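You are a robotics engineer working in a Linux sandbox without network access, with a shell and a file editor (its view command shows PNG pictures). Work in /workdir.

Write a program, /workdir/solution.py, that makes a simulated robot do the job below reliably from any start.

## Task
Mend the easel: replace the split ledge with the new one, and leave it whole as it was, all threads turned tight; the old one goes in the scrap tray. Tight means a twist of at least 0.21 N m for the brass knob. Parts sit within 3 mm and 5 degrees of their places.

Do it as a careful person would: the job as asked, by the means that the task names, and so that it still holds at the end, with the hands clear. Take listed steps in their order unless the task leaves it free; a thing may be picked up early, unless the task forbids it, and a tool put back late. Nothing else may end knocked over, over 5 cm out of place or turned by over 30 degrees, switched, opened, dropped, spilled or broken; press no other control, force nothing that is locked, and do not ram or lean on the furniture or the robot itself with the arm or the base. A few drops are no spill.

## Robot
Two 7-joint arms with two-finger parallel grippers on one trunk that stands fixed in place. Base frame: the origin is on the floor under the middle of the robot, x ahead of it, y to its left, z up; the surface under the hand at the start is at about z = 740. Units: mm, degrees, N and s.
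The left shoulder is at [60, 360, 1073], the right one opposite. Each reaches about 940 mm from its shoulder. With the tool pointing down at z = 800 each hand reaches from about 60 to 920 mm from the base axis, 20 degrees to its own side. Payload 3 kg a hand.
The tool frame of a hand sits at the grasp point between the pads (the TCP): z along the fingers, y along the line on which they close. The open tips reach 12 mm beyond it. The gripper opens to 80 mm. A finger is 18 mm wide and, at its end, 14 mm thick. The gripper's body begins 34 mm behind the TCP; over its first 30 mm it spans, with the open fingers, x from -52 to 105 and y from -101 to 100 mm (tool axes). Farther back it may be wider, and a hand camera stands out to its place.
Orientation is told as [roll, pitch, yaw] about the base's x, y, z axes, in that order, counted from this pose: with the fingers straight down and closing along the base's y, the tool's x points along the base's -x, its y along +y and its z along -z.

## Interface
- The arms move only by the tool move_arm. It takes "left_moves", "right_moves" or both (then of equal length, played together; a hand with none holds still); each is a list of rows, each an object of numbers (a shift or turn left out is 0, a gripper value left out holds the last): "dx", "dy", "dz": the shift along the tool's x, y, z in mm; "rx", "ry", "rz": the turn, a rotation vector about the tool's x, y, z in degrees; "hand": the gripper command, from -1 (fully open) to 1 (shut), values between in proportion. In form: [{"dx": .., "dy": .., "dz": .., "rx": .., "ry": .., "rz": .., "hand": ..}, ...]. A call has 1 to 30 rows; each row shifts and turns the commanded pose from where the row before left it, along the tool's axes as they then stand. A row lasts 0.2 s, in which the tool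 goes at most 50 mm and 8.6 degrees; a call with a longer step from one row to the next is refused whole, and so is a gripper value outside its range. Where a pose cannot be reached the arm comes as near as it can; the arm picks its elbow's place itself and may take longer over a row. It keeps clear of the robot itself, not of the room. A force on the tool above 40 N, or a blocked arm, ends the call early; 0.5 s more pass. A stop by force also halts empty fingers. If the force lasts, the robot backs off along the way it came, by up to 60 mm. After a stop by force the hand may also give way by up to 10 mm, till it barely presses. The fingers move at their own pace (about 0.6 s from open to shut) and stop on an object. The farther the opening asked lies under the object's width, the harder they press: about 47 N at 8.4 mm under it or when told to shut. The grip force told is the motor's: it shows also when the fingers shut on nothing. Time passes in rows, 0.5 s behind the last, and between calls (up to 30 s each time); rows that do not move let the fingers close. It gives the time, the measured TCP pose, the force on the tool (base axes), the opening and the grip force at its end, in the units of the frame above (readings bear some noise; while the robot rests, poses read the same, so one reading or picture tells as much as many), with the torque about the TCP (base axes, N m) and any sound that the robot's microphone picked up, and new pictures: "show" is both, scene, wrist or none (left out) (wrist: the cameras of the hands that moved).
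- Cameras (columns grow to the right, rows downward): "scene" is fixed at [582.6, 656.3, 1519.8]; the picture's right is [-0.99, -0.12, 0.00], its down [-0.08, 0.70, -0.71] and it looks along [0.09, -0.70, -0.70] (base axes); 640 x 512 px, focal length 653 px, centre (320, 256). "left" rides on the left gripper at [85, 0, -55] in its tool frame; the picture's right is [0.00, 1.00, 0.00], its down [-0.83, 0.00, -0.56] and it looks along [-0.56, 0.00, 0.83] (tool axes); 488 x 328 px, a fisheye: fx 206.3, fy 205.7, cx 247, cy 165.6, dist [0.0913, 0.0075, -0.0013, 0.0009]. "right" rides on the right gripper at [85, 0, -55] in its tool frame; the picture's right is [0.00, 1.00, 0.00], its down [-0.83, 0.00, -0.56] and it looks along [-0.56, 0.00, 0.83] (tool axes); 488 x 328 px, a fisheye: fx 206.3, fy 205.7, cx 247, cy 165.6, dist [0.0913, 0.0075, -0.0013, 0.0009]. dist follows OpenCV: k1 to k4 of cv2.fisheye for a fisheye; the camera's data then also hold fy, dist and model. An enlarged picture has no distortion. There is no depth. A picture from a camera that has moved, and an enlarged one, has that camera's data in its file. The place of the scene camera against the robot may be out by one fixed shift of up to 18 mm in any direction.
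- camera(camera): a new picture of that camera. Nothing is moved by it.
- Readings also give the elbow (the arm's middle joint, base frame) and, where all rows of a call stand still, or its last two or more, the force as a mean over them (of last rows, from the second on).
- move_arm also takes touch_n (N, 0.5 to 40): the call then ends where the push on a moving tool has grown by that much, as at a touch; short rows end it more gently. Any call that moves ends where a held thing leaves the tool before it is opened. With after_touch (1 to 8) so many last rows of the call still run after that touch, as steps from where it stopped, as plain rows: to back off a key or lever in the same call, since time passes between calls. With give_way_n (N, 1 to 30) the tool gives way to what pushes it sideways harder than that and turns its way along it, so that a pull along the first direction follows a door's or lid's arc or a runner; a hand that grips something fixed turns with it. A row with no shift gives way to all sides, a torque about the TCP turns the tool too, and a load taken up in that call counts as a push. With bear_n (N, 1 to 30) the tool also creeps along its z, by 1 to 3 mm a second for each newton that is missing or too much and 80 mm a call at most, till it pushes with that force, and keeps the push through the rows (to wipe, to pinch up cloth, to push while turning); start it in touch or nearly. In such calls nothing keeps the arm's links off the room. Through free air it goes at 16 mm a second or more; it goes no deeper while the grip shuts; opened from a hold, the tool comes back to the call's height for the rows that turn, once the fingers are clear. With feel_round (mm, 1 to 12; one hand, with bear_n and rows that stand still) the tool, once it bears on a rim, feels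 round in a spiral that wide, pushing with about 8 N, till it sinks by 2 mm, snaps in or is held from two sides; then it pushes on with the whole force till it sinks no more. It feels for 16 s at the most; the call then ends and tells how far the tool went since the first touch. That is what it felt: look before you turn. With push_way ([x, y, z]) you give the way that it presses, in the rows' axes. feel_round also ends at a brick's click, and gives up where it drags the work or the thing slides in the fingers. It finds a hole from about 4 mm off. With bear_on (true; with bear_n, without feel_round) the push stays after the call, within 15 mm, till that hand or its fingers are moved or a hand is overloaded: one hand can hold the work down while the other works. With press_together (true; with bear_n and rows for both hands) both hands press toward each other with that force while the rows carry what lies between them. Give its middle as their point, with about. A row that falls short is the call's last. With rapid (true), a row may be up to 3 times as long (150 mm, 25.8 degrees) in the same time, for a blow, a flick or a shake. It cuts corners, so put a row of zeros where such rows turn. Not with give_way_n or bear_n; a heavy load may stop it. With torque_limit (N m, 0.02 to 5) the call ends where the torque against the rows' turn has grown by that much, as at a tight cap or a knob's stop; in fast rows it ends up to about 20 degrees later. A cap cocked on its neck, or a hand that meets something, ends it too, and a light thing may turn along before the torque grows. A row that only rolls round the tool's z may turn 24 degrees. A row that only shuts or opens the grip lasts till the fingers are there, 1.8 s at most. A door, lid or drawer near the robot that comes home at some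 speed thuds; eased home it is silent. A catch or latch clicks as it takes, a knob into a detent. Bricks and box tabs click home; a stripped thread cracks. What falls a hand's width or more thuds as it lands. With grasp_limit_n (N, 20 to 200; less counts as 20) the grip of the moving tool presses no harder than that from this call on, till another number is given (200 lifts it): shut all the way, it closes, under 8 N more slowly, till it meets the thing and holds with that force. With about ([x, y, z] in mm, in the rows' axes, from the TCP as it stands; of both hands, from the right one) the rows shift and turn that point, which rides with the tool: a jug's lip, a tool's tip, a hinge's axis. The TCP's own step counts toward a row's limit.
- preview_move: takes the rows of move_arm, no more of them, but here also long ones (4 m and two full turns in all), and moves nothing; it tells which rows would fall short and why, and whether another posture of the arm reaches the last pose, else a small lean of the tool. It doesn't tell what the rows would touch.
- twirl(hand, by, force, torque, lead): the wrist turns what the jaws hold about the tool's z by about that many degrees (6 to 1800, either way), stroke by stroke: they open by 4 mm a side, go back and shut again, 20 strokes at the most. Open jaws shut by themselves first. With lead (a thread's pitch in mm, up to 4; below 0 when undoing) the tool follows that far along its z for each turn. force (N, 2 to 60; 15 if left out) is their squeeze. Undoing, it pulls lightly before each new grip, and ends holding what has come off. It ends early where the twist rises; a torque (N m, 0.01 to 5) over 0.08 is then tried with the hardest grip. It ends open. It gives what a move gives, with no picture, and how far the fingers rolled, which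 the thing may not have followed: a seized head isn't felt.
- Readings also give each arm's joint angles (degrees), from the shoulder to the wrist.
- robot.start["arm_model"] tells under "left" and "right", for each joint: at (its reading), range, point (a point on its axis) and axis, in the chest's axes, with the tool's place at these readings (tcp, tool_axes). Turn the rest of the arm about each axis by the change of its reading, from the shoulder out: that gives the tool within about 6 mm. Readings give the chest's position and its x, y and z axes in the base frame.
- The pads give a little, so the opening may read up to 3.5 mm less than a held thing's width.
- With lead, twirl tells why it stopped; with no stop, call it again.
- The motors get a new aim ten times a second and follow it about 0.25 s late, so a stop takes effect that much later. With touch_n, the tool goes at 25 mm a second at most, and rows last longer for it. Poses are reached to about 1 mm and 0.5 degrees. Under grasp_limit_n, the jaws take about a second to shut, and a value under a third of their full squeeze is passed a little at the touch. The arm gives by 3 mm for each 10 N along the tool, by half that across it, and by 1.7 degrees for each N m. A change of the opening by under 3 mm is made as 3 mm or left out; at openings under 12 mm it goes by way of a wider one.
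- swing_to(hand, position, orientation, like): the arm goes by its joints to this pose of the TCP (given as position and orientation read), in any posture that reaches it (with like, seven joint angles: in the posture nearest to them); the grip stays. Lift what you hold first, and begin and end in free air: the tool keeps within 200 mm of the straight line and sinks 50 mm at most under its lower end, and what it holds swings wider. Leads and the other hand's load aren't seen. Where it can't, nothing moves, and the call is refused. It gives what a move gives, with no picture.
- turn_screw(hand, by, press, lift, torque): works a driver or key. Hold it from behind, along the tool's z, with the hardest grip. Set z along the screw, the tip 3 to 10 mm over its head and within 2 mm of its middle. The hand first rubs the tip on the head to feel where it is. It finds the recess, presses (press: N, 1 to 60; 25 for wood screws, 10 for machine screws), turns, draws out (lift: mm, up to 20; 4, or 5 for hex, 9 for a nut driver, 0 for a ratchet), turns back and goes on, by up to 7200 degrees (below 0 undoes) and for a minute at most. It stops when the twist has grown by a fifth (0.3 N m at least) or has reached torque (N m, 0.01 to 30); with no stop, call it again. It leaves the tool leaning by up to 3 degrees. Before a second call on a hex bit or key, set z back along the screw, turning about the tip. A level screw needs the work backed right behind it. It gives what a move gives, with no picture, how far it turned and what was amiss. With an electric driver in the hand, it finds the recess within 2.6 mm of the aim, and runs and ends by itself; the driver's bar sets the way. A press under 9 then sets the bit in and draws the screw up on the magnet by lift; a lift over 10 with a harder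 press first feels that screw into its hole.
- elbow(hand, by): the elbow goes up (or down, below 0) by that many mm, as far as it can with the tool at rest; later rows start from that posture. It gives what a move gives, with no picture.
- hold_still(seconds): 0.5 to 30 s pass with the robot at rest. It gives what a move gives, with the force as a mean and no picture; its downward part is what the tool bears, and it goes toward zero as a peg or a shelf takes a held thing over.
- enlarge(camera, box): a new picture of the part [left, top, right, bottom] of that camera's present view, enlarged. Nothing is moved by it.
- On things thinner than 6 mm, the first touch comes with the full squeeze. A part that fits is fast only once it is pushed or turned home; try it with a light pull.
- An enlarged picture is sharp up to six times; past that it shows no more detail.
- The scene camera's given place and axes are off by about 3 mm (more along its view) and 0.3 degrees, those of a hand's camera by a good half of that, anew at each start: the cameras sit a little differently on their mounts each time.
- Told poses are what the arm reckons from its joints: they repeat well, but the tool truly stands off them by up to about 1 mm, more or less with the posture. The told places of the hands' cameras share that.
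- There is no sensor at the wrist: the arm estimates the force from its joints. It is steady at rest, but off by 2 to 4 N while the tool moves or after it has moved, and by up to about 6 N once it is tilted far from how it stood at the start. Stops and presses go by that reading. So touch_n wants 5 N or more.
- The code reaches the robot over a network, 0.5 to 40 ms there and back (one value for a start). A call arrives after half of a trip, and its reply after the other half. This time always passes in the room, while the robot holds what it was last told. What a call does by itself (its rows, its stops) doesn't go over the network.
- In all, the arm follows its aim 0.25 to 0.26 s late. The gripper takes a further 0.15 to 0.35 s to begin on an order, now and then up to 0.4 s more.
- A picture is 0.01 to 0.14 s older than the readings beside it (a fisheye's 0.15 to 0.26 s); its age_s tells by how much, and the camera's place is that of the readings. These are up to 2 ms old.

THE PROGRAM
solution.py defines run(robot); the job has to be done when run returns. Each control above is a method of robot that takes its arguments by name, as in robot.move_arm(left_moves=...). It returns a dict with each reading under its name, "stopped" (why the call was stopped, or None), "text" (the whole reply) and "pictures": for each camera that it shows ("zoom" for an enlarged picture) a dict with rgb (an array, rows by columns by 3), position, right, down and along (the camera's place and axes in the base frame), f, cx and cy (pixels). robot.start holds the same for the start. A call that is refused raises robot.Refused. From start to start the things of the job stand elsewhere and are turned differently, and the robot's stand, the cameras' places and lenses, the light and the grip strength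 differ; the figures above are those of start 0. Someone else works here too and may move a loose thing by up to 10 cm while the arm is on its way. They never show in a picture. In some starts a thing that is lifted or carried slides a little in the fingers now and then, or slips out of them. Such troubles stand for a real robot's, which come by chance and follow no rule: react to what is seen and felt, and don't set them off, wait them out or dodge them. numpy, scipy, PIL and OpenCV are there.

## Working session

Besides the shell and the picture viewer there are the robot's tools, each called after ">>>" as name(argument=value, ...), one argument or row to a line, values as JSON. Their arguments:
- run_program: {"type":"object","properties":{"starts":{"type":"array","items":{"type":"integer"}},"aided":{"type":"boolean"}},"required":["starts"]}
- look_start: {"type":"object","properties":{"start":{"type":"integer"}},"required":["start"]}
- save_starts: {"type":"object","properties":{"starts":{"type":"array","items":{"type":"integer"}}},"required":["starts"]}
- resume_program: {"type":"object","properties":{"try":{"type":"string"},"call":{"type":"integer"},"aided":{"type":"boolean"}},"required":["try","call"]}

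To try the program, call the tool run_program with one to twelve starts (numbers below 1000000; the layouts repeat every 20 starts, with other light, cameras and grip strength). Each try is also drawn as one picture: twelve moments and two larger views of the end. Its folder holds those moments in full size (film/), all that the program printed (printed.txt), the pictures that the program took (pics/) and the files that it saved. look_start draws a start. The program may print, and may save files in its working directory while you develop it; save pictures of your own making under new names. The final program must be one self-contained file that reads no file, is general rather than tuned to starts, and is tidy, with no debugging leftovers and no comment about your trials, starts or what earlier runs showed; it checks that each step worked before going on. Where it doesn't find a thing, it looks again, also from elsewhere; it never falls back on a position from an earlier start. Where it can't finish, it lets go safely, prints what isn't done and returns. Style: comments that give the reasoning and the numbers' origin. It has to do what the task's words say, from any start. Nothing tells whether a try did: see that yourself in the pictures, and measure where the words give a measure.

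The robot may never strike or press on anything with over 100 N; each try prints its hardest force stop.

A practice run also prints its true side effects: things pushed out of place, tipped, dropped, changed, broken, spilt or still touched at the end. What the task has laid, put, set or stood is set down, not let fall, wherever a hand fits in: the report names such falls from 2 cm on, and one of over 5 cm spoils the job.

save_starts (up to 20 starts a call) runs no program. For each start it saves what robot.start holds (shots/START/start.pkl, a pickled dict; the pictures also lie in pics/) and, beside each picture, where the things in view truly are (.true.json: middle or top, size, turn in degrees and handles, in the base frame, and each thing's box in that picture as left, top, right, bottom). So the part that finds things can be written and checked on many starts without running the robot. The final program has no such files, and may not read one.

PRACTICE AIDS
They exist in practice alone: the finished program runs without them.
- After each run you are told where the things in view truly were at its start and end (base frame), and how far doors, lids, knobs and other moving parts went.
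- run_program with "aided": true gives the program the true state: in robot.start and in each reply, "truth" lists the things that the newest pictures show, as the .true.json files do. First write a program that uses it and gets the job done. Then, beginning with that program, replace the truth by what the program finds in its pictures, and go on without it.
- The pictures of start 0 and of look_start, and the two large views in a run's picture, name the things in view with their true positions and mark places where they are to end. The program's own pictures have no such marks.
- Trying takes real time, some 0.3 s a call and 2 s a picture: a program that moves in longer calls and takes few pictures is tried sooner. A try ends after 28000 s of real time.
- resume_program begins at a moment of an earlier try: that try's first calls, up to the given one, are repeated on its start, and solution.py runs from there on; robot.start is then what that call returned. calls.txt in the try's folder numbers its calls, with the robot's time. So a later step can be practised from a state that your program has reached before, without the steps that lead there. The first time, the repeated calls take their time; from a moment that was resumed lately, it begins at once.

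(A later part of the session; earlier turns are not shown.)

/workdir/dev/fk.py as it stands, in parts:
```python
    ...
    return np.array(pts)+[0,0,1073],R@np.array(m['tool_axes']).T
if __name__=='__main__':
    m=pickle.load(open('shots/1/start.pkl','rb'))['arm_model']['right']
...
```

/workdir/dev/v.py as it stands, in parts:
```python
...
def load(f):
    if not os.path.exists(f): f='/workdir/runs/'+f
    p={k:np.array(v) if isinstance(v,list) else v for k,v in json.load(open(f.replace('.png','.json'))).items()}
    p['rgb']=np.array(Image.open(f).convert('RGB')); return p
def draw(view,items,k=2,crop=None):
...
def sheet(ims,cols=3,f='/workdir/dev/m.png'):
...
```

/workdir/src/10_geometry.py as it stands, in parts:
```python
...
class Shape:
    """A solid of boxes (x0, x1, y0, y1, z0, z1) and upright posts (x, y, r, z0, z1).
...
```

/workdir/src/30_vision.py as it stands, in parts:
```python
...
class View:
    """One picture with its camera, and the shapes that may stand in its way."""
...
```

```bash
        if gap(arm.bodies(target), others) < 2:
            raise GiveUp(f"the hand has no room at the {part.name}")
        self.go(arm, target)
        arm.feel_to(shifted(target, (0, 0, 8)), pace=5)
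        if arm.feel_to(target) > 2.5:
            raise Setback(f"something was in the way to the {part.name}")
        self.centre_on(arm, part)

    def centre_on(self, arm, part):
        freedom = FREE[:, :3] if part.shape is KNOB else UPRIGHT
        T, share, _ = self.examine(arm, alone(part.shape), part.pose, freedom, self.things(part), 6)
        if share < SURE or norm((T - part.pose)[:3, 3]) > 5:
            raise Setback(f"the {part.name} was no longer where it had been seen")
        part.pose = pose(T[:3, 3], yaw_of(arm.pose) + 90 * arm.side) if part.shape is KNOB else T
        target = part.tool_pose(part.pose, arm.side)
        if norm((target - arm.pose)[:3, 3]) > 0.7:
            arm.move(target, pace=2, touch_n=TOUCH_N)

    def clasp(self, arm, part):
        arm.set_fingers(0)
        if not -4.5 < arm.opening - part.width < 2:
            arm.set_fingers(part.opening)
            raise Setback(f"the fingers didn't close on the {part.name} as they should")

    def lift(self, arm, part):
        """Lifts what the fingers have closed on, clear of the rods if it is on them."""
        seated = part.place == ON_EASEL
        part.in_hand = inv(arm.pose) @ part.pose
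        part.in_hand[1, 3] -= apply(part.in_hand, part.grip * np.array((1, arm.side, 1)))[1]  # the fingers centre it
        arm.load, part.place = part, HELD
        if seated:
            self.draw_off(arm)
        self.withdraw(arm)

    def draw_off(self, arm):
        """Straight up along the rods. A part that binds would lift the easel, so it is eased sideways then."""
        part = arm.load
        bottom = apply(arm.pose @ part.in_hand, part.shape.points)[:, 2].min()
        rise = self.floor + STUD_TOP + 6 - bottom
        target = shifted(arm.pose, (0, 0, max(rise, 1)))
        for ease in ((0, 0), (1, 0), (-1, 0), (0, 1), (0, -1)):
            if arm.feel_to(shifted(target, (*ease, 0)), pace=5) < 3:
                return
        raise GiveUp(f"the {part.name} binds on the rods")

    def pick(self, arm, part):
        if arm.load is not part:
            self.reach_round(arm, part)
            self.clasp(arm, part)
            self.lift(arm, part)

    def free_spot(self, arm, part):
        """The bare piece of mat nearest to the part's own where the hand fits, now and at the later steps."""
        others = self.things(part)
        later = [(hand_shape(48), self.new.tool_pose(self.easel @ self.new.seat, side)) for side in (1, -1)]
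        later += [(hand_shape(other.opening), other.tool_pose(other.pose, 1))
                  for other in self.parts if other.place == LOOSE and other is not part]
        low, high = part.shape.low - 6, part.shape.high + 6
        patch = np.array([(x, y, 0) for x in np.linspace(low[0], high[0], 5) for y in np.linspace(low[1], high[1], 9)])
        spots = [(x, y, yaw) for x in range(-220, 110, 10) for y in range(-100, 420, 10) for yaw in (0, -90)]
        spots.sort(key=lambda spot: norm(np.subtract(spot[:2], part.park)) + abs(spot[2]))
        for x, y, yaw in spots:
            spot = self.easel @ pose((x, y, 0), yaw)
            T = spot @ part.rest
            tool = part.tool_pose(T, arm.side)
            if (self.may_visit(arm, tool) and np.mean(norm(self.tints(apply(spot, patch)) - self.mat_tint) < 0.15) > 0.95
                    and gap([(part.shape, T)], others + later) > 15
                    and gap([(hand_shape(part.opening), tool)], others) > 10):
                yield T

    def set_down(self, arm, T, place):
        """Lowers the held part till it is felt to rest at T, and lets go."""
        part = arm.load
        self.go(arm, T @ inv(part.in_hand))
        self.see_load(arm)
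        target = T @ inv(part.in_hand)
        arm.feel_to(shifted(target, (0, 0, 8)), pace=5)
        arm.feel_to(shifted(target, (0, 0, -8)))
        if arm.pose[2, 3] - target[2, 3] > 6:
            self.withdraw(arm)
            return False
        self.let_go(arm, place)
        return True

    def let_go(self, arm, place):
        part = arm.load
        arm.load, part.place, part.pose = None, place, arm.pose @ part.in_hand
        arm.set_fingers(part.opening)
        self.withdraw(arm)

    def park(self, arm):
        part, tried = arm.load, []
        for T in self.free_spot(arm, part):
            if all(norm((T - other)[:2, 3]) > 60 for other in tried):
                if self.set_down(arm, T, LOOSE):
                    return
                tried.append(T)
        raise GiveUp(f"there is no room to lay down the {part.name}")

    # ----- the steps -----

    def take_off(self, part):
        arm = self.left
        if part.place == ON_EASEL and part.shape is KNOB:
            self.unscrew(arm, part)
        if part.place == LOST:
            self.find(arm, part)
        if part.place != LOOSE:
            self.pick(arm, part)
            self.park(arm)

    def unscrew(self, arm, knob):
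        self.reach_round(arm, knob)
        self.clasp(arm, knob)
        arm.roll(-120)  # it takes the hardest grip to break it loose; the rest goes with a light one
        for _ in range(5):  # about six turns hold it
            if "come off" in arm.call("twirl", hand=arm.name, by=-900, force=20, lead=-PITCH):
                self.clasp(arm, knob)
                knob.pose = arm.pose @ inv(knob.tool_pose(np.eye(4), arm.side))
                self.lift(arm, knob)
                return
            knob.pose = upright(arm.pose @ inv(knob.tool_pose(np.eye(4), arm.side)))
            self.centre_on(arm, knob)
        raise Setback(f"the {knob.name} didn't come off")

    def scrap(self, part):
        arm = self.right
        if arm.load is None:
            self.rest(self.left)
            self.find_tray(arm)
            self.calibrate(arm)
            self.pick(arm, part)
        self.go(arm, shifted(part.tool_pose(self.tray, arm.side), (0, 0, 200)))
        if not self.set_down(arm, self.tray @ pose((-LEDGE.middle[0], 0, 4)), SCRAPPED):
            raise Setback(f"the {part.name} met something above the tray's floor")
        self.rest(arm)

    def find_tray(self, arm):
        start = pose(apply(self.easel, (-100, -220, 0)), yaw_of(self.easel))
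        view = arm.look(around(alone(TRAY), start, 60))
        fits = [refine(alone(TRAY), T, [view], SLIDING, (5, 3, 2, 2)) for T in search(alone(TRAY), start, [view], 100, np.arange(-90, 90, 4))]
        self.tray, share = max(fits, key=lambda fit: fit[1])

    def sight_rods(self, view):
        """The parts have play on the rods, so the last word on where to aim comes from the rods alone."""
        view.blockers += [(shape, self.easel @ seat, 1.0) for shape, seat in self.assembly()[2:]]
        T, share = refine(alone(RODS), self.easel, [view], SLIDING, (1.3, 0.9, 0.7))
        if share > SURE - 0.2 and norm((T - self.easel)[:3, 3]) < 1.5:
            self.easel = T

    def line_up(self, arm, part):
        """Measures easel and held part in the same camera, and returns the tool's pose at the seat."""
        self.pick(arm, part)
        bottom = STUD_TOP + PASS_OVER + part.grip[2] - part.shape.low[2]
        station = (0, part.seat[1, 3], bottom) if part.shape is KNOB else (-80, 0, bottom)  # beside what would hide the rods
        self.sight_rods(self.see_easel(arm, station))
        measured = self.see_load(arm)
        target = self.easel @ part.seat @ inv(part.in_hand)
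        if not measured or gap([(hand_shape(part.opening), target)], self.things()) < 1.5:
            self.park(arm)
            raise Setback(f"the {part.name} sat badly in the fingers")
        return target

    def put_on(self, part):
        arm = self.left
        target = self.line_up(arm, part)
        self.go(arm, target)
        if part is self.canvas:
            # Near the groove's back it carries the holder, whose weight lies far back, without tipping it.
            target = shifted(target, self.easel[:3, 0] * 1.0)
            levels = [(12, 5)]
        else:
            # Slowly where it first meets the studs and the rods.
            levels = [(z - part.seat[2, 3], pace) for z, pace in ((STUD_TOP + 5, 5), (166, 2), (part.seat[2, 3] + 6, 5))]
        for height, pace in levels:
            if height > 0 and arm.feel_to(shifted(target, (0, 0, height)), pace) > 2:
                break
        arm.feel_to(shifted(target, (0, 0, -5)))
        short = arm.pose[2, 3] - target[2, 3]
        if short > 2:
            self.draw_off(arm)
            raise Setback(f"the {part.name} stopped {short:.0f} mm above its seat")
        self.let_go(arm, ON_EASEL)

    def screw_on(self, knob):
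        arm = self.left
        if knob.place != ON_EASEL:
            target = self.line_up(arm, knob)
            arm.move(shifted(target, (0, 0, 14)), pace=5)
            arm.feel_to(shifted(target, (0, 0, 1)), pace=1.5)
            # Its thread takes about 6 mm above the seat; 9 mm above, it stands on the stud's tip.
            if arm.pose[2, 3] - target[2, 3] > 7.7:
                self.withdraw(arm)
                raise Setback(f"the {knob.name} missed its stud")
            arm.roll(180, bear_n=5)
            arm.load, knob.place = None, ON_EASEL
        else:
            self.reach_round(arm, knob)
        for _ in range(5):
            stop = arm.call("twirl", hand=arm.name, by=900, force=20, lead=PITCH, torque=0.25)
            knob.pose = upright(arm.pose @ inv(knob.tool_pose(np.eye(4), arm.side)))
            self.centre_on(arm, knob)
            if stop and (inv(self.easel @ knob.seat) @ knob.pose)[2, 3] < 1.2:
                self.tighten(arm, knob)
                self.withdraw(arm)
                return
        raise Setback(f"the {knob.name} didn't run down its thread")

    def tighten(self, arm, knob):
        """Turns with the hardest grip till the pads slip, which spares the thread, and measures the twist."""
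        for _ in range(4):
            self.withdraw(arm)
            start = knob.tool_pose(pose(knob.pose[:3, 3], yaw_of(self.easel) + 75), arm.side)
            self.go(arm, start)
            arm.feel_to(start)
            self.centre_on(arm, knob)
            idle = []
            for _ in range(3):
                arm.roll(3)
                idle.append(arm.read("wrist_torque")[2])
            self.clasp(arm, knob)
            arm.roll(60, pace=8)
            twists = []
            for _ in range(10):
                arm.roll(7)
                twists.append(arm.read("wrist_torque")[2] - np.mean(idle))
            arm.set_fingers(knob.opening)
            # The pads ride over the head's corners, and the knob keeps the twist of the peaks.
            knob.twist = np.percentile(twists, 70)
            if knob.twist > TIGHT + 0.06:
                return
        if knob.twist < TIGHT:
            raise Setback(f"the {knob.name} took only {knob.twist:.2f} N m")

    def persist(self, step, *parts):
        for _ in range(TRIES):
            try:
                return step(*parts)
            except Setback as setback:
                print(f"Trying again: {setback}.")
                last = setback
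                for arm in (self.left, self.right):
                    self.withdraw(arm)
        raise GiveUp(last)

    def do(self):
        self.persist(self.survey)
        for part in (*self.knobs, self.crown, self.holder, self.canvas):
            self.persist(self.take_off, part)
        self.persist(self.scrap, self.old)
        for part in (self.new, self.canvas, self.holder, self.crown):
            self.persist(self.put_on, part)
        for knob in self.knobs:
            self.persist(self.screw_on, knob)
        self.rest(self.left)


def run(robot):
    job = Job(robot)
    try:
        job.do()
    except (GiveUp, Setback) as reason:
        print(f"Not finished: {reason}.")
EOF
python3 - <<'EOF'
p='/workdir/src/20_parts.py'; s=open(p).read()
s=s.replace('''STUD_TOP = 193.0
''','''STUD_TOP = 193.0
PITCH = 1.0  # of the M6 studs
''')
s=s.replace('''spacing=4.0)
''','''spacing=4.0)
LITTER = Shape(boxes=[(0, 1200, -800, 800, 0, 28)], spacing=500.0)  # as high as the tray and any lying part
''',1)
open(p,'w').write(s)
EOF
cat > dev/tail.py <<'EOF'


# ===== development logging =====
import time as _time, sys as _sys, pickle as _pickle, traceback as _tb
np.set_printoptions(precision=2, suppress=True, linewidth=200)
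_log = open('log.txt', 'w'); _S = dict(n=0, t=0, pic=0, fits=[], truth=None)
def _L(*a): print(*a, file=_log, flush=True)
def _show(T): return f"{T[:3,3]} {turn_of(T)}"
def _who(): return '/'.join(f.name for f in _tb.extract_stack()[:-2] if f.name not in ('run','do','persist','_run0','<module>','<listcomp>','<genexpr>','play','call','_call','_wrapped') and 'solution' in f.filename)
_call0 = Arm.call
def _call(self, control, **kw):
    _S['n'] += 1
    stop = _call0(self, control, **kw)
    r = self.readings
    if control == 'enlarge':
        _L(f"#{_S['n']} look {self.name} {kw['box']} {_who()}")
    else:
        o = {k: v for k, v in kw.items() if not k.endswith('_moves') and k != 'hand'}
        ex = [l for l in r['text'].split('\n') if not l.startswith(('left','right','chest','time','stop','hardest'))]
        _L(f"#{_S['n']} {r['time']:.0f}s {self.name[0]} {_who()} {o or ''} {self.read('position')} {self.read('orientation')} F{self.read('ft_force')} Tz {self.read('wrist_torque')[2]} w{self.read('gripper_width')} g{self.read('grip_force')} q7 {self.read('joint angles')[6]:.0f}", ('STOP ' + stop[:110]) if stop else '', ex or '')
    return stop
Arm.call = _call
_names = {id(v): k for k, v in list(globals().items()) if isinstance(v, Shape)}
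def _name(model): return 'EASEL' if len(model) > 1 else _names.get(id(model[0][0]), '?')
_refine0 = refine
def refine(model, T, views, freedom, *a):
    out = _refine0(model, T, views, freedom, *a)
    v = views[0]
    if not hasattr(v, 'n'):
        v.n = _S['n']; cv2.imwrite(f'v{v.n:04d}.png', v.rgb[..., ::-1])
    _S['fits'].append(dict(n=v.n, model=[(_names.get(id(s)), o) for s, o in model], T0=T, T=out[0], share=out[1], frame=v.frame, focal=v.focal, centre=v.centre,
                           blockers=[(_names.get(id(s)) or s.boxes, B, m) for s, B, m in v.blockers], freedom=freedom))
    _L(f"      fit v{v.n} {_name(model)} {_show(out[0])} share {out[1]:.2f} moved {(out[0]-T)[:3,3]}")
    return out
def _wrap(name):
    f = getattr(Job, name)
    def _wrapped(self, *a, **k):
        _L('==', name, *[getattr(x, 'name', '') for x in a])
        try: return f(self, *a, **k)
        except Exception as e: _L('!!', name, repr(e)); raise
        finally:
            if name in ('calibrate', 'feel_height'): _L('   camera', _show(a[0].camera_error), 'easel', _show(self.easel))
            if name == 'see_load' and a[0].load: _L('   in hand', _show(a[0].load.in_hand @ a[0].load.tool_pose(np.eye(4), a[0].side)))
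            if name == 'tighten': _L('   twist', getattr(a[1], 'twist', None)); print('twist', round(getattr(a[1], 'twist', 0), 2))
    setattr(Job, name, _wrapped)
for _n in ('survey', 'calibrate', 'feel_height', 'take_off', 'scrap', 'put_on', 'screw_on', 'tighten', 'see_load', 'park'): _wrap(_n)
_run0 = run
def run(robot):
    t0 = _time.time()
    try: _run0(robot)
    finally:
        _pickle.dump(_S['fits'], open('fits.pkl', 'wb')); print('real', round(_time.time() - t0), 'cpu', round(_time.process_time()), 'calls', _S['n'])
EOF
cat > dev/build.sh <<'EOF'
#!/bin/bash
cd /workdir
if [ "$1" = final ]; then cat src/*.py > solution.py; else cat src/*.py dev/tail.py $2 > solution.py; fi
python3 -m py_compile solution.py && wc -l solution.py
EOF
chmod +x dev/build.sh
cat > dev/only_survey.py <<'EOF'
Job.do = lambda self: (self.survey(), [print(p.name, next(self.free_spot(self.left, p))[:2,3]-self.easel[:2,3]) for p in self.parts[2:]], print(_show(self.easel), _show(self.new.pose @ pose((-11,0,11)))))
EOF
dev/build.sh dev dev/only_survey.py
```

```text
1189 solution.py
```

>>> run_program(
  starts=[5,14,4],
)

```text
start 5: the program ran to its end; ended at 65 s after 30 calls; force stops 0; side effects: none; picture: runs/013_start5/film.png
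truly, at the start (base frame, mm): new ledge middle [564.0, 201.0, 760.0], turned 45.0 degrees; little canvas middle [453.0, -15.0, 844.0], turned -90.0 degrees; canvas holder middle [461.0, -15.0, 892.0], turned -90.0 degrees; crown bar middle [472.0, -15.0, 927.0], turned -90.0 degrees; brass knob middle [472.0, 40.0, 945.0], turned -90.0 degrees; brass knob middle [472.0, -70.0, 945.0], turned -90.0 degrees; split ledge middle [461.0, -15.0, 796.0], turned -90.0 degrees; easel scrap top [367.0, -250.0, 753.0], turned -90.0 degrees
truly, at the end (base frame, mm): new ledge middle [564.0, 201.0, 760.0], turned 45.0 degrees; little canvas middle [453.0, -15.0, 844.0], turned -90.0 degrees; canvas holder middle [461.0, -15.0, 892.0], turned -90.0 degrees; crown bar middle [472.0, -15.0, 927.0], turned -90.0 degrees; brass knob middle [472.0, 40.0, 945.0], turned -90.0 degrees; brass knob middle [472.0, -70.0, 945.0], turned -90.0 degrees; split ledge middle [461.0, -15.0, 796.0], turned -90.0 degrees; easel scrap top [367.0, -250.0, 753.0], turned -90.0 degrees; scrap tray middle [367.0, -250.0, 763.0], turned -90.0 degrees; easel foot middle [467.0, -15.0, 845.0], turned -90.0 degrees; repair job board middle [427.0, -15.0, 744.0], turned -90.0 degrees; leaflet middle [792.0, -89.0, 873.0], turned -101.0 degrees; shirt tray middle [722.0, 505.0, 785.0], turned -90.0 degrees; yellow shirt middle [724.0, 509.0, 776.0], its own corners (two of the hem, then the upper outer ends) [[619.0, 494.0, 746.0], [708.0, 469.0, 746.0], [793.0, 448.0, 752.0], [653.0, 565.0, 745.0]], the middle of its top edge [825.0, 559.0, 752.0], 21% lying open
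canvas [-160.      0.63]
canvas holder [-128.69  330.51]
crown bar [-159.36  160.63]
left knob [ 31.51 379.88]
right knob [-38.49 380.16]
[471.88 -15.89 749.4 ] [ 0.    0.   -0.23] [563.22 200.02 761.63] [ -0.9    0.96 134.44]
real 94 cpu 23 calls 30

start 14: the program ran to its end; ended at 56 s after 30 calls; force stops 0; side effects: none; picture: runs/013_start14/film.png
truly, at the start (base frame, mm): new ledge middle [646.0, 102.0, 759.0], turned 74.0 degrees; little canvas middle [502.0, 35.0, 844.0], turned -90.0 degrees; canvas holder middle [511.0, 35.0, 892.0], turned -90.0 degrees; crown bar middle [522.0, 35.0, 927.0], turned -90.0 degrees; brass knob middle [522.0, 90.0, 945.0], turned -90.0 degrees; brass knob middle [522.0, -20.0, 945.0], turned -90.0 degrees; split ledge middle [511.0, 35.0, 796.0], turned -90.0 degrees; easel scrap top [417.0, -200.0, 753.0], turned -90.0 degrees; leaflet middle [840.0, -46.0, 873.0], turned -97.0 degrees
truly, at the end (base frame, mm): new ledge middle [646.0, 102.0, 759.0], turned 74.0 degrees; little canvas middle [503.0, 35.0, 844.0], turned -90.0 degrees; canvas holder middle [511.0, 35.0, 892.0], turned -90.0 degrees; crown bar middle [522.0, 35.0, 927.0], turned -90.0 degrees; brass knob middle [522.0, 90.0, 945.0], turned -90.0 degrees; brass knob middle [522.0, -20.0, 945.0], turned -90.0 degrees; split ledge middle [511.0, 35.0, 796.0], turned -90.0 degrees; easel scrap top [417.0, -200.0, 753.0], turned -90.0 degrees; scrap tray middle [417.0, -200.0, 763.0], turned -90.0 degrees; easel foot middle [517.0, 35.0, 845.0], turned -90.0 degrees; leaflet middle [840.0, -46.0, 873.0], turned -97.0 degrees; repair job board middle [477.0, 35.0, 744.0], turned -90.0 degrees
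canvas [-160.     -0.11]
canvas holder [-130.24  329.91]
crown bar [-160.11  159.89]
left knob [ 29.73 380.02]
right knob [-40.27 379.97]
[523.94  35.18 750.1 ] [0.   0.   0.04] [647.28 101.68 761.49] [ 14.58   3.62 163.05]
real 77 cpu 15 calls 30

start 4: the program ran to its end; ended at 60 s after 20 calls; force stops 0; side effects: none; picture: runs/013_start4/film.png
truly, at the start (base frame, mm): new ledge middle [721.0, 179.0, 760.0], turned 136.0 degrees; little canvas middle [703.0, -15.0, 844.0], turned -90.0 degrees; canvas holder middle [711.0, -15.0, 892.0], turned -90.0 degrees; crown bar middle [722.0, -15.0, 927.0], turned -90.0 degrees; brass knob middle [722.0, 40.0, 945.0], turned -90.0 degrees; brass knob middle [722.0, -70.0, 945.0], turned -90.0 degrees; split ledge middle [711.0, -15.0, 796.0], turned -90.0 degrees; easel scrap top [617.0, -250.0, 753.0], turned -90.0 degrees; scrap tray middle [617.0, -250.0, 763.0], turned -90.0 degrees
truly, at the end (base frame, mm): new ledge middle [721.0, 179.0, 760.0], turned 136.0 degrees; little canvas middle [703.0, -15.0, 844.0], turned -90.0 degrees; canvas holder middle [711.0, -15.0, 892.0], turned -90.0 degrees; crown bar middle [722.0, -15.0, 927.0], turned -90.0 degrees; brass knob middle [722.0, 40.0, 945.0], turned -90.0 degrees; brass knob middle [722.0, -70.0, 945.0], turned -90.0 degrees; split ledge middle [711.0, -15.0, 796.0], turned -90.0 degrees; easel scrap top [617.0, -250.0, 753.0], turned -90.0 degrees; scrap tray middle [617.0, -250.0, 763.0], turned -90.0 degrees; easel foot middle [717.0, -15.0, 845.0], turned -90.0 degrees; repair job board middle [677.0, -15.0, 744.0], turned -90.0 degrees; leaflet middle [1043.0, 94.0, 873.0], turned -99.0 degrees
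Not finished: the easel didn't show well enough to calibrate the camera.
real 99 cpu 40 calls 20
```

```bash
cd /workdir; cut -c1-210 runs/013_start5/log.txt; grep -v "^      fit.*share 0\.[01]" runs/013_start4/log.txt | cut -c1-210 | head -70; grep -E "camera|LEDGE" runs/013_start14/log.txt
cat > dev/f.py <<'EOF'
# usage: f.py run cols n [n ...]   draws the best fit per model on those views
from v import *
import pickle
def views(run):
    d='/workdir/runs/'+run; fits=pickle.load(open(d+'/fits.pkl','rb')); return d,fits
def mkview(d,f):
    p=dict(right=f['frame'][:3,0],down=f['frame'][:3,1],along=f['frame'][:3,2],position=f['frame'][:3,3],f=f['focal'][0],cx=f['centre'][0],cy=f['centre'][1],rgb=np.array(Image.open(f"{d}/v{f['n']:04d}.png").convert('RGB')))
    return View(p,[(globals()[s] if isinstance(s,str) else Shape(boxes=s.reshape(-1,6),spacing=50.),B,m) for s,B,m in f['blockers']])
def mkmodel(f): return [(globals()[s],o) for s,o in f['model']]
if __name__=='__main__':
    ims=[];cols=int(sys.argv[1]);k=float(os.environ.get('K',1.3))
    for a in sys.argv[2:]:
        if not a.isdigit(): d,fits=views(a); continue
        fs=[f for f in fits if f['n']==int(a)]; best={}
        for f in fs:
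            key=tuple(s for s,_ in f['model'])
            if key not in best or f['share']>best[key]['share']: best[key]=f
        v=mkview(d,fs[0]); im=draw(v,[(mkmodel(f),f['T']) for f in best.values()] if not os.environ.get('RAW') else [],k)
        cv2.putText(im,a+' '+' '.join(f"{f['share']:.2f}" for f in best.values()),(5,20),0,.6,(255,255,0),2); ims.append(im)
    sheet(ims,cols)
EOF
```

```text
== survey
#1 2s l <lambda>/survey/move  [ 559.9  200.6 1100.6] [0. 0. 0.] F[ 0.7  0.8 -0.4] Tz 0.06 w79.9 g0.0 q7 17  
#2 look left [0, 0, 259, 259] <lambda>/survey/look
      fit v2 EASEL [470.05 -19.06 749.  ] [ 0.    0.   -0.66] share 0.38 moved [ 0.05 -1.56  0.  ]
      fit v2 EASEL [546.95   0.92 749.  ] [0.   0.   4.86] share 0.06 moved [-0.55  3.42  0.  ]
      fit v2 EASEL [546.44   7.79 749.  ] [0.   0.   4.55] share 0.07 moved [-1.06  0.29  0.  ]
      fit v2 EASEL [546.    14.02 749.  ] [0.   0.   4.26] share 0.08 moved [-1.5  -3.48  0.  ]
      fit v2 EASEL [547.7  -10.38 749.  ] [0.   0.   4.38] share 0.07 moved [ 0.2  -0.38  0.  ]
#3 10s r <lambda>/survey/rise/move  [ 473.2 -240.5 1020. ] [0. 0. 0.] F[-0.6  0.2  1.3] Tz 0.13 w79.9 g0.0 q7 10  
#4 13s r <lambda>/survey/rest/go/travel/move  [ 367.1 -317.9  889.3] [ 0.  -0.2 89.5] F[ 0.7 -0.5 -1.6] Tz 0.16 w79.9 g0.1 q7 -81  
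== calibrate left
#5 16s l <lambda>/survey/calibrate/see_easel/go/travel/move  [ 469.9  -19.1 1018.6] [ -0.1  -0.1 -90.7] F[-0.7 -0.6 -0.3] Tz 0.08 w79.9 g0.0 q7 -46  
#6 look left [130, 23, 351, 244] <lambda>/survey/calibrate/see_easel/examine/look
      fit v6 EASEL [470.24 -16.56 747.67] [ 0.    0.   -0.29] share 0.50 moved [ 0.18  2.5  -1.33]
      fit v6 EASEL [470.12 -14.19 749.82] [ 0.    0.   -0.29] share 0.74 moved [ 0.07 -0.12  0.82]
      fit v6 EASEL [470.12 -14.53 749.59] [ 0.    0.   -0.31] share 0.74 moved [0.06 2.54 0.59]
#7 21s l <lambda>/survey/calibrate/go/travel/move  [ 470.6  -14.1 1019.7] [ -0.1  -0.1 -90.2] F[-0.5  0.  -0.7] Tz 0.08 w79.9 g0.0 q7 -46  
#8 look left [129, 23, 350, 244] <lambda>/survey/calibrate/examine/look
      fit v8 EASEL [469.16 -13.94 749.19] [ 0.05 -0.01 -0.26] share 0.74 moved [-0.96  0.24 -0.63]
#9 24s l <lambda>/survey/calibrate/go/travel/move  [ 470.7  -14.  1019.8] [ 0.3 -0.1 -0.6] F[ 0.9  1.  -0.9] Tz 0.09 w79.9 g0.1 q7 43  
#10 look left [133, 8, 360, 235] <lambda>/survey/calibrate/examine/look
      fit v10 EASEL [470.68 -19.17 748.91] [-0.29 -0.2  -0.34] share 0.55 moved [ 0.56 -4.99 -0.91]
      fit v10 EASEL [470.68 -19.17 748.91] [-0.28 -0.2  -0.34] share 0.54 moved [ 0.56 -0.99 -0.92]
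      fit v10 EASEL [470.68 -19.16 748.91] [-0.28 -0.2  -0.34] share 0.55 moved [ 0.56  2.03 -0.91]
#11 34s l <lambda>/survey/calibrate/go/travel/move  [ 470.6  -14.6 1019.7] [  0.2   0.2 179.9] F[ 1.2 -0.7 -0.5] Tz 0.1 w79.9 g0.0 q7 -136  
#12 look left [133, 13, 360, 239] <lambda>/survey/calibrate/examine/look
      fit v12 EASEL [470.86 -13.24 751.72] [ 0.46  0.66 -0.06] share 0.18 moved [0.74 0.95 1.9 ]
      fit v12 EASEL [473.42 -12.66 749.26] [ 0.25  0.14 -0.08] share 0.56 moved [-0.7   0.52 -0.57]
      fit v12 EASEL [473.42 -12.67 749.26] [ 0.25  0.14 -0.08] share 0.56 moved [-0.7   3.52 -0.56]
   camera [-1.98  2.25 -0.18] [-0.18  0.09  0.  ] easel [471.88 -15.89 749.3 ] [ 0.    0.   -0.23]
== feel_height left
#13 39s l <lambda>/survey/feel_height/set_fingers  [ 470.6  -14.6 1019.8] [   0.2    0.2 -180. ] F[ 1.  -0.7 -0.5] Tz 0.1 w4.1 g0.1 q7 -136  
#14 42s l <lambda>/survey/feel_height/go/travel/move  [470.9 -15.3 986. ] [  0.    0.1 -90.3] F[ 0.   0.6 -0.2] Tz 0.17 w4.1 g0.1 q7 -45  
#15 43s l <lambda>/survey/feel_height/go/travel/move  [471.5 -15.6 967.1] [  0.    0.1 -90.3] F[-0.6  0.   0. ] Tz 0.05 w4.1 g0.1 q7 -45  
#16 44s l <lambda>/survey/feel_height/move  [471.8 -15.8 955.3] [  0.    0.1 -90.3] F[ 1.6 -0.4 -0.8] Tz 0.1 w4.1 g0.1 q7 -44  
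#17 46s l <lambda>/survey/feel_height/feel_to/move {'touch_n': 6.0} [473.  -16.3 945.4] [  0.    0.1 -90.3] F[-0.7  0.6 -0.3] Tz 0.19 w4.1 g0.0 q7 -44 STOP stopped in row 8 (left hand): the force on the tool ch
#18 48s l <lambda>/survey/feel_height/feel_to/move {'touch_n': 6.0} [472.5 -16.2 945.4] [  0.    0.1 -90.3] F[-2.   1.1  0. ] Tz 0.15 w4.1 g0.1 q7 -44 STOP stopped in row 3 (left hand): the force on the tool ch
#19 49s l <lambda>/survey/feel_height/withdraw/rise/move  [472.  -15.9 967.2] [  0.    0.1 -90.3] F[-1.2 -0.6 -0.9] Tz 0.03 w4.1 g0.0 q7 -45  
#20 50s l <lambda>/survey/feel_height/set_fingers  [472.1 -15.5 967.7] [ -0.2  -0.3 -89.9] F[-1.4 -0.5 -0.1] Tz 0.11 w79.9 g0.0 q7 -45  
   camera [-1.98  2.25 -0.28] [-0.18  0.09  0.  ] easel [471.88 -15.89 749.4 ] [ 0.    0.   -0.23]
#21 51s l <lambda>/survey/map_mat/overview/go/travel/move  [472.4 -15.8 989.7] [ -0.2  -0.3 -89.9] F[ 0.  -0.9  0.2] Tz 0.04 w79.9 g0.1 q7 -46  
#22 53s l <lambda>/survey/map_mat/overview/go/travel/move  [ 392.4  114.8 1048.7] [  0.2  -0.1 -90. ] F[ 0.  -0.8 -0.1] Tz 0.1 w79.9 g0.1 q7 -59  
#23 look left [101, 0, 391, 290] <lambda>/survey/map_mat/overview/look
#24 56s l <lambda>/survey/map_mat/overview/go/travel/move  [ 394.4  314.4 1050.3] [  0.1   0.  -90. ] F[ 1.   0.  -0.6] Tz 0.05 w79.9 g0.0 q7 -81  
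#25 look left [101, 0, 390, 289] <lambda>/survey/map_mat/overview/look
#26 58s l <lambda>/survey/find/guesses/hunt/overview/go/travel/move  [ 501.2  173.6 1048.7] [ -0.2   0.3 -90.1] F[-0.3 -0.6 -0.1] Tz 0.0 w79.9 g0.0 q7 -68  
#27 look left [115, 0, 381, 266] <lambda>/survey/find/guesses/hunt/overview/look
      fit v27 LEDGE [556.29 207.88 749.4 ] [  0.     0.   134.34] share 0.45 moved [ 0.41 -0.23  0.  ]
      fit v27 LEDGE [543.06 194.95 749.4 ] [  0.     0.   134.22] share 0.29 moved [1.18 0.84 0.  ]
      fit v27 LEDGE [548.76 200.46 749.4 ] [  0.     0.   134.26] share 0.29 moved [-1.12 -1.64  0.  ]
      fit v27 LEDGE [571.69 195.04 749.4 ] [  0.    0.  -43.8] share 0.19 moved [-0.19  0.93  0.  ]
      fit v27 LEDGE [565.5  216.86 749.4 ] [  0.    0.  134.3] share 0.29 moved [3.62 2.76 0.  ]
#28 64s l <lambda>/survey/find/go/travel/move  [564.6 187.5 901.7] [-0.2  0.  44.3] F[-1.5  0.4  0.1] Tz 0.14 w79.9 g0.1 q7 64  
#29 65s l <lambda>/survey/find/go/travel/move  [564.2 188.2 846.9] [ 0.2  0.  44.3] F[ 0.9  0.2 -0.1] Tz 0.01 w79.9 g0.1 q7 64  
#30 look left [157, 39, 362, 244] <lambda>/survey/find/examine/look
      fit v30 LEDGE [555.58 207.68 750.45] [ -0.9    0.96 134.44] share 0.72 moved [-0.7  -0.19  1.05]
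== survey
#1 1s l <lambda>/survey/move  [ 559.8  199.8 1100. ] [0.  0.  0.1] F[-2.  -0.4 -0.9] Tz -0.09 w80.0 g0.0 q7 17  
#2 look left [0, 0, 259, 259] <lambda>/survey/look
#3 10s l <lambda>/survey/move  [ 500.4  250.6 1100.1] [  0.   -0.1 -45.2] F[-1.  -1.3 -1.7] Tz -0.04 w80.0 g0.1 q7 -32  
#4 look left [69, 38, 343, 311] <lambda>/survey/look
      fit v4 EASEL [720.54 -13.13 749.  ] [0.   0.   0.99] share 0.21 moved [ 0.54 -3.13  0.  ]
#5 17s l <lambda>/survey/move  [ 680.1  200.3 1099.7] [ -0.3   0.  -29.9] F[ 1.4  0.4 -0.4] Tz -0.14 w80.0 g0.1 q7 -15  
#6 look left [0, 0, 303, 303] <lambda>/survey/look
#7 23s r <lambda>/survey/rise/move  [ 515.  -194.3 1020.1] [ 0.  -0.1  0.2] F[ 2.  -1.3  2.3] Tz 0.04 w80.0 g0.1 q7 17  
#8 26s r <lambda>/survey/rest/go/travel/move  [ 534.  -360.5  889.1] [ 0.   0.  88.9] F[-0.2 -1.6 -0.2] Tz 0.1 w80.0 g0.1 q7 -87  
== calibrate left
#9 29s l <lambda>/survey/calibrate/see_easel/go/travel/move  [ 639.5  -62.4 1017.6] [ -0.1   0.2 -91. ] F[-1.5 -1.3 -1.9] Tz -0.08 w80.0 g0.1 q7 -50  
#10 look left [129, 25, 350, 247] <lambda>/survey/calibrate/see_easel/examine/look
#11 34s l <lambda>/survey/calibrate/see_easel/guesses/hunt/overview/go/travel/move  [ 639.7  -62.3 1049.3] [ -0.1   0.2 -90.1] F[ 0.5  0.9 -1.8] Tz 0.01 w80.0 g0.0 q7 -49  
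#12 look left [114, 0, 379, 265] <lambda>/survey/calibrate/see_easel/guesses/hunt/overview/look
      fit v12 EASEL [719.6  -15.61 749.  ] [ 0.   0.  -0.2] share 0.53 moved [-0.11 -1.36  0.  ]
#13 39s l <lambda>/survey/calibrate/see_easel/go/travel/move  [ 719.6  -15.3 1018.3] [  0.1  -0.2 -90.2] F[ 0.2 -1.4 -0.2] Tz -0.04 w80.0 g0.1 q7 -56  
#14 look left [128, 24, 349, 246] <lambda>/survey/calibrate/see_easel/examine/look
      fit v14 EASEL [720.35 -14.27 749.28] [ 0.    0.   -0.14] share 0.51 moved [0.75 1.34 0.28]
      fit v14 EASEL [720.36 -14.27 749.29] [ 0.    0.   -0.14] share 0.52 moved [-0.24  0.34  0.29]
      fit v14 EASEL [720.21 -17.01 746.88] [0.   0.   0.03] share 0.48 moved [-0.38  0.6  -2.12]
#15 44s l <lambda>/survey/calibrate/go/travel/move  [ 720.5  -14.8 1019.4] [  0.2  -0.2 -90.2] F[ 0.2 -0.9 -0.7] Tz 0.03 w80.0 g0.2 q7 -56  
#16 look left [128, 24, 348, 244] <lambda>/survey/calibrate/examine/look
      fit v16 EASEL [720.55 -14.53 748.45] [ 0.38 -0.13 -0.11] share 0.61 moved [ 0.19 -0.26 -0.84]
      fit v16 EASEL [720.55 -14.53 748.45] [ 0.38 -0.13 -0.11] share 0.61 moved [ 0.19  0.74 -0.84]
      fit v16 EASEL [720.73 -17.6  747.44] [-0.38 -0.16 -0.18] share 0.57 moved [ 0.37  0.67 -1.85]
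#17 50s l <lambda>/survey/calibrate/go/travel/move  [ 720.7  -14.6 1020. ] [0.  0.1 0. ] F[0.2 0.3 1.5] Tz 0.0 w80.0 g0.0 q7 30  
#18 look left [134, 10, 359, 235] <lambda>/survey/calibrate/examine/look
      fit v18 EASEL [721.16 -15.81 747.9 ] [-0.34  0.18 -0.15] share 0.43 moved [ 0.8  -1.54 -1.39]
      fit v18 EASEL [721.16 -15.81 747.9 ] [-0.34  0.18 -0.15] share 0.43 moved [-0.2  -0.54 -1.39]
      fit v18 EASEL [721.16 -15.81 747.9 ] [-0.34  0.18 -0.15] share 0.43 moved [-0.2  -3.54 -1.39]
#19 60s l <lambda>/survey/calibrate/go/travel/move  [ 720.6  -14.4 1019.5] [ -0.4  -0.2 179.8] F[ 0.1 -1.3 -1.3] Tz -0.02 w80.0 g0.1 q7 -142  
#20 look left [134, 13, 360, 239] <lambda>/survey/calibrate/examine/look
      fit v20 EASEL [719.08 -13.69 747.92] [ 0.23  0.08 -0.33] share 0.35 moved [-1.28  0.58 -1.37]
      fit v20 EASEL [719.08 -13.68 747.92] [ 0.23  0.08 -0.32] share 0.35 moved [-0.28  0.59 -1.37]
      fit v20 EASEL [719.1  -13.69 747.96] [ 0.24  0.08 -0.32] share 0.36 moved [-0.26  3.58 -1.33]
!! calibrate Setback("the easel didn't show well enough to calibrate the camera")
   camera [0. 0. 0.] [0. 0. 0.] easel [720.36 -14.27 749.29] [ 0.    0.   -0.14]
!! survey Setback("the easel didn't show well enough to calibrate the camera")
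   camera [1.33 0.3  0.  ] [-0.1   0.02 -0.  ] easel [523.94  35.18 749.9 ] [0.   0.   0.04]
   camera [ 1.33  0.3  -0.2 ] [-0.1   0.02 -0.  ] easel [523.94  35.18 750.1 ] [0.   0.   0.04]
      fit v27 LEDGE [637.34 105.14 750.1 ] [  0.     0.   165.49] share 0.27 moved [1.4  1.96 0.  ]
      fit v27 LEDGE [645.47 102.76 750.1 ] [  0.    0.  170.4] share 0.20 moved [-0.47 -0.42  0.  ]
      fit v27 LEDGE [637.36 105.15 750.1 ] [  0.     0.   165.46] share 0.27 moved [-0.58 -4.03  0.  ]
      fit v27 LEDGE [636.83 100.82 750.1 ] [  0.    0.  166.2] share 0.21 moved [0.89 3.64 0.  ]
      fit v27 LEDGE [651.7 101.4 750.1] [  0.     0.   -14.93] share 0.19 moved [ 1.75 -1.78  0.  ]
      fit v30 LEDGE [634.91 104.59 752.52] [ 14.58   3.62 163.05] share 0.76 moved [-2.45 -0.56  2.42]
```

```bash
cd /workdir/dev; python3 f.py 3 013_start4 2 4 6 16 18 20 013_start5 8 10 27
```

```text
(1902, 1902, 3)
```

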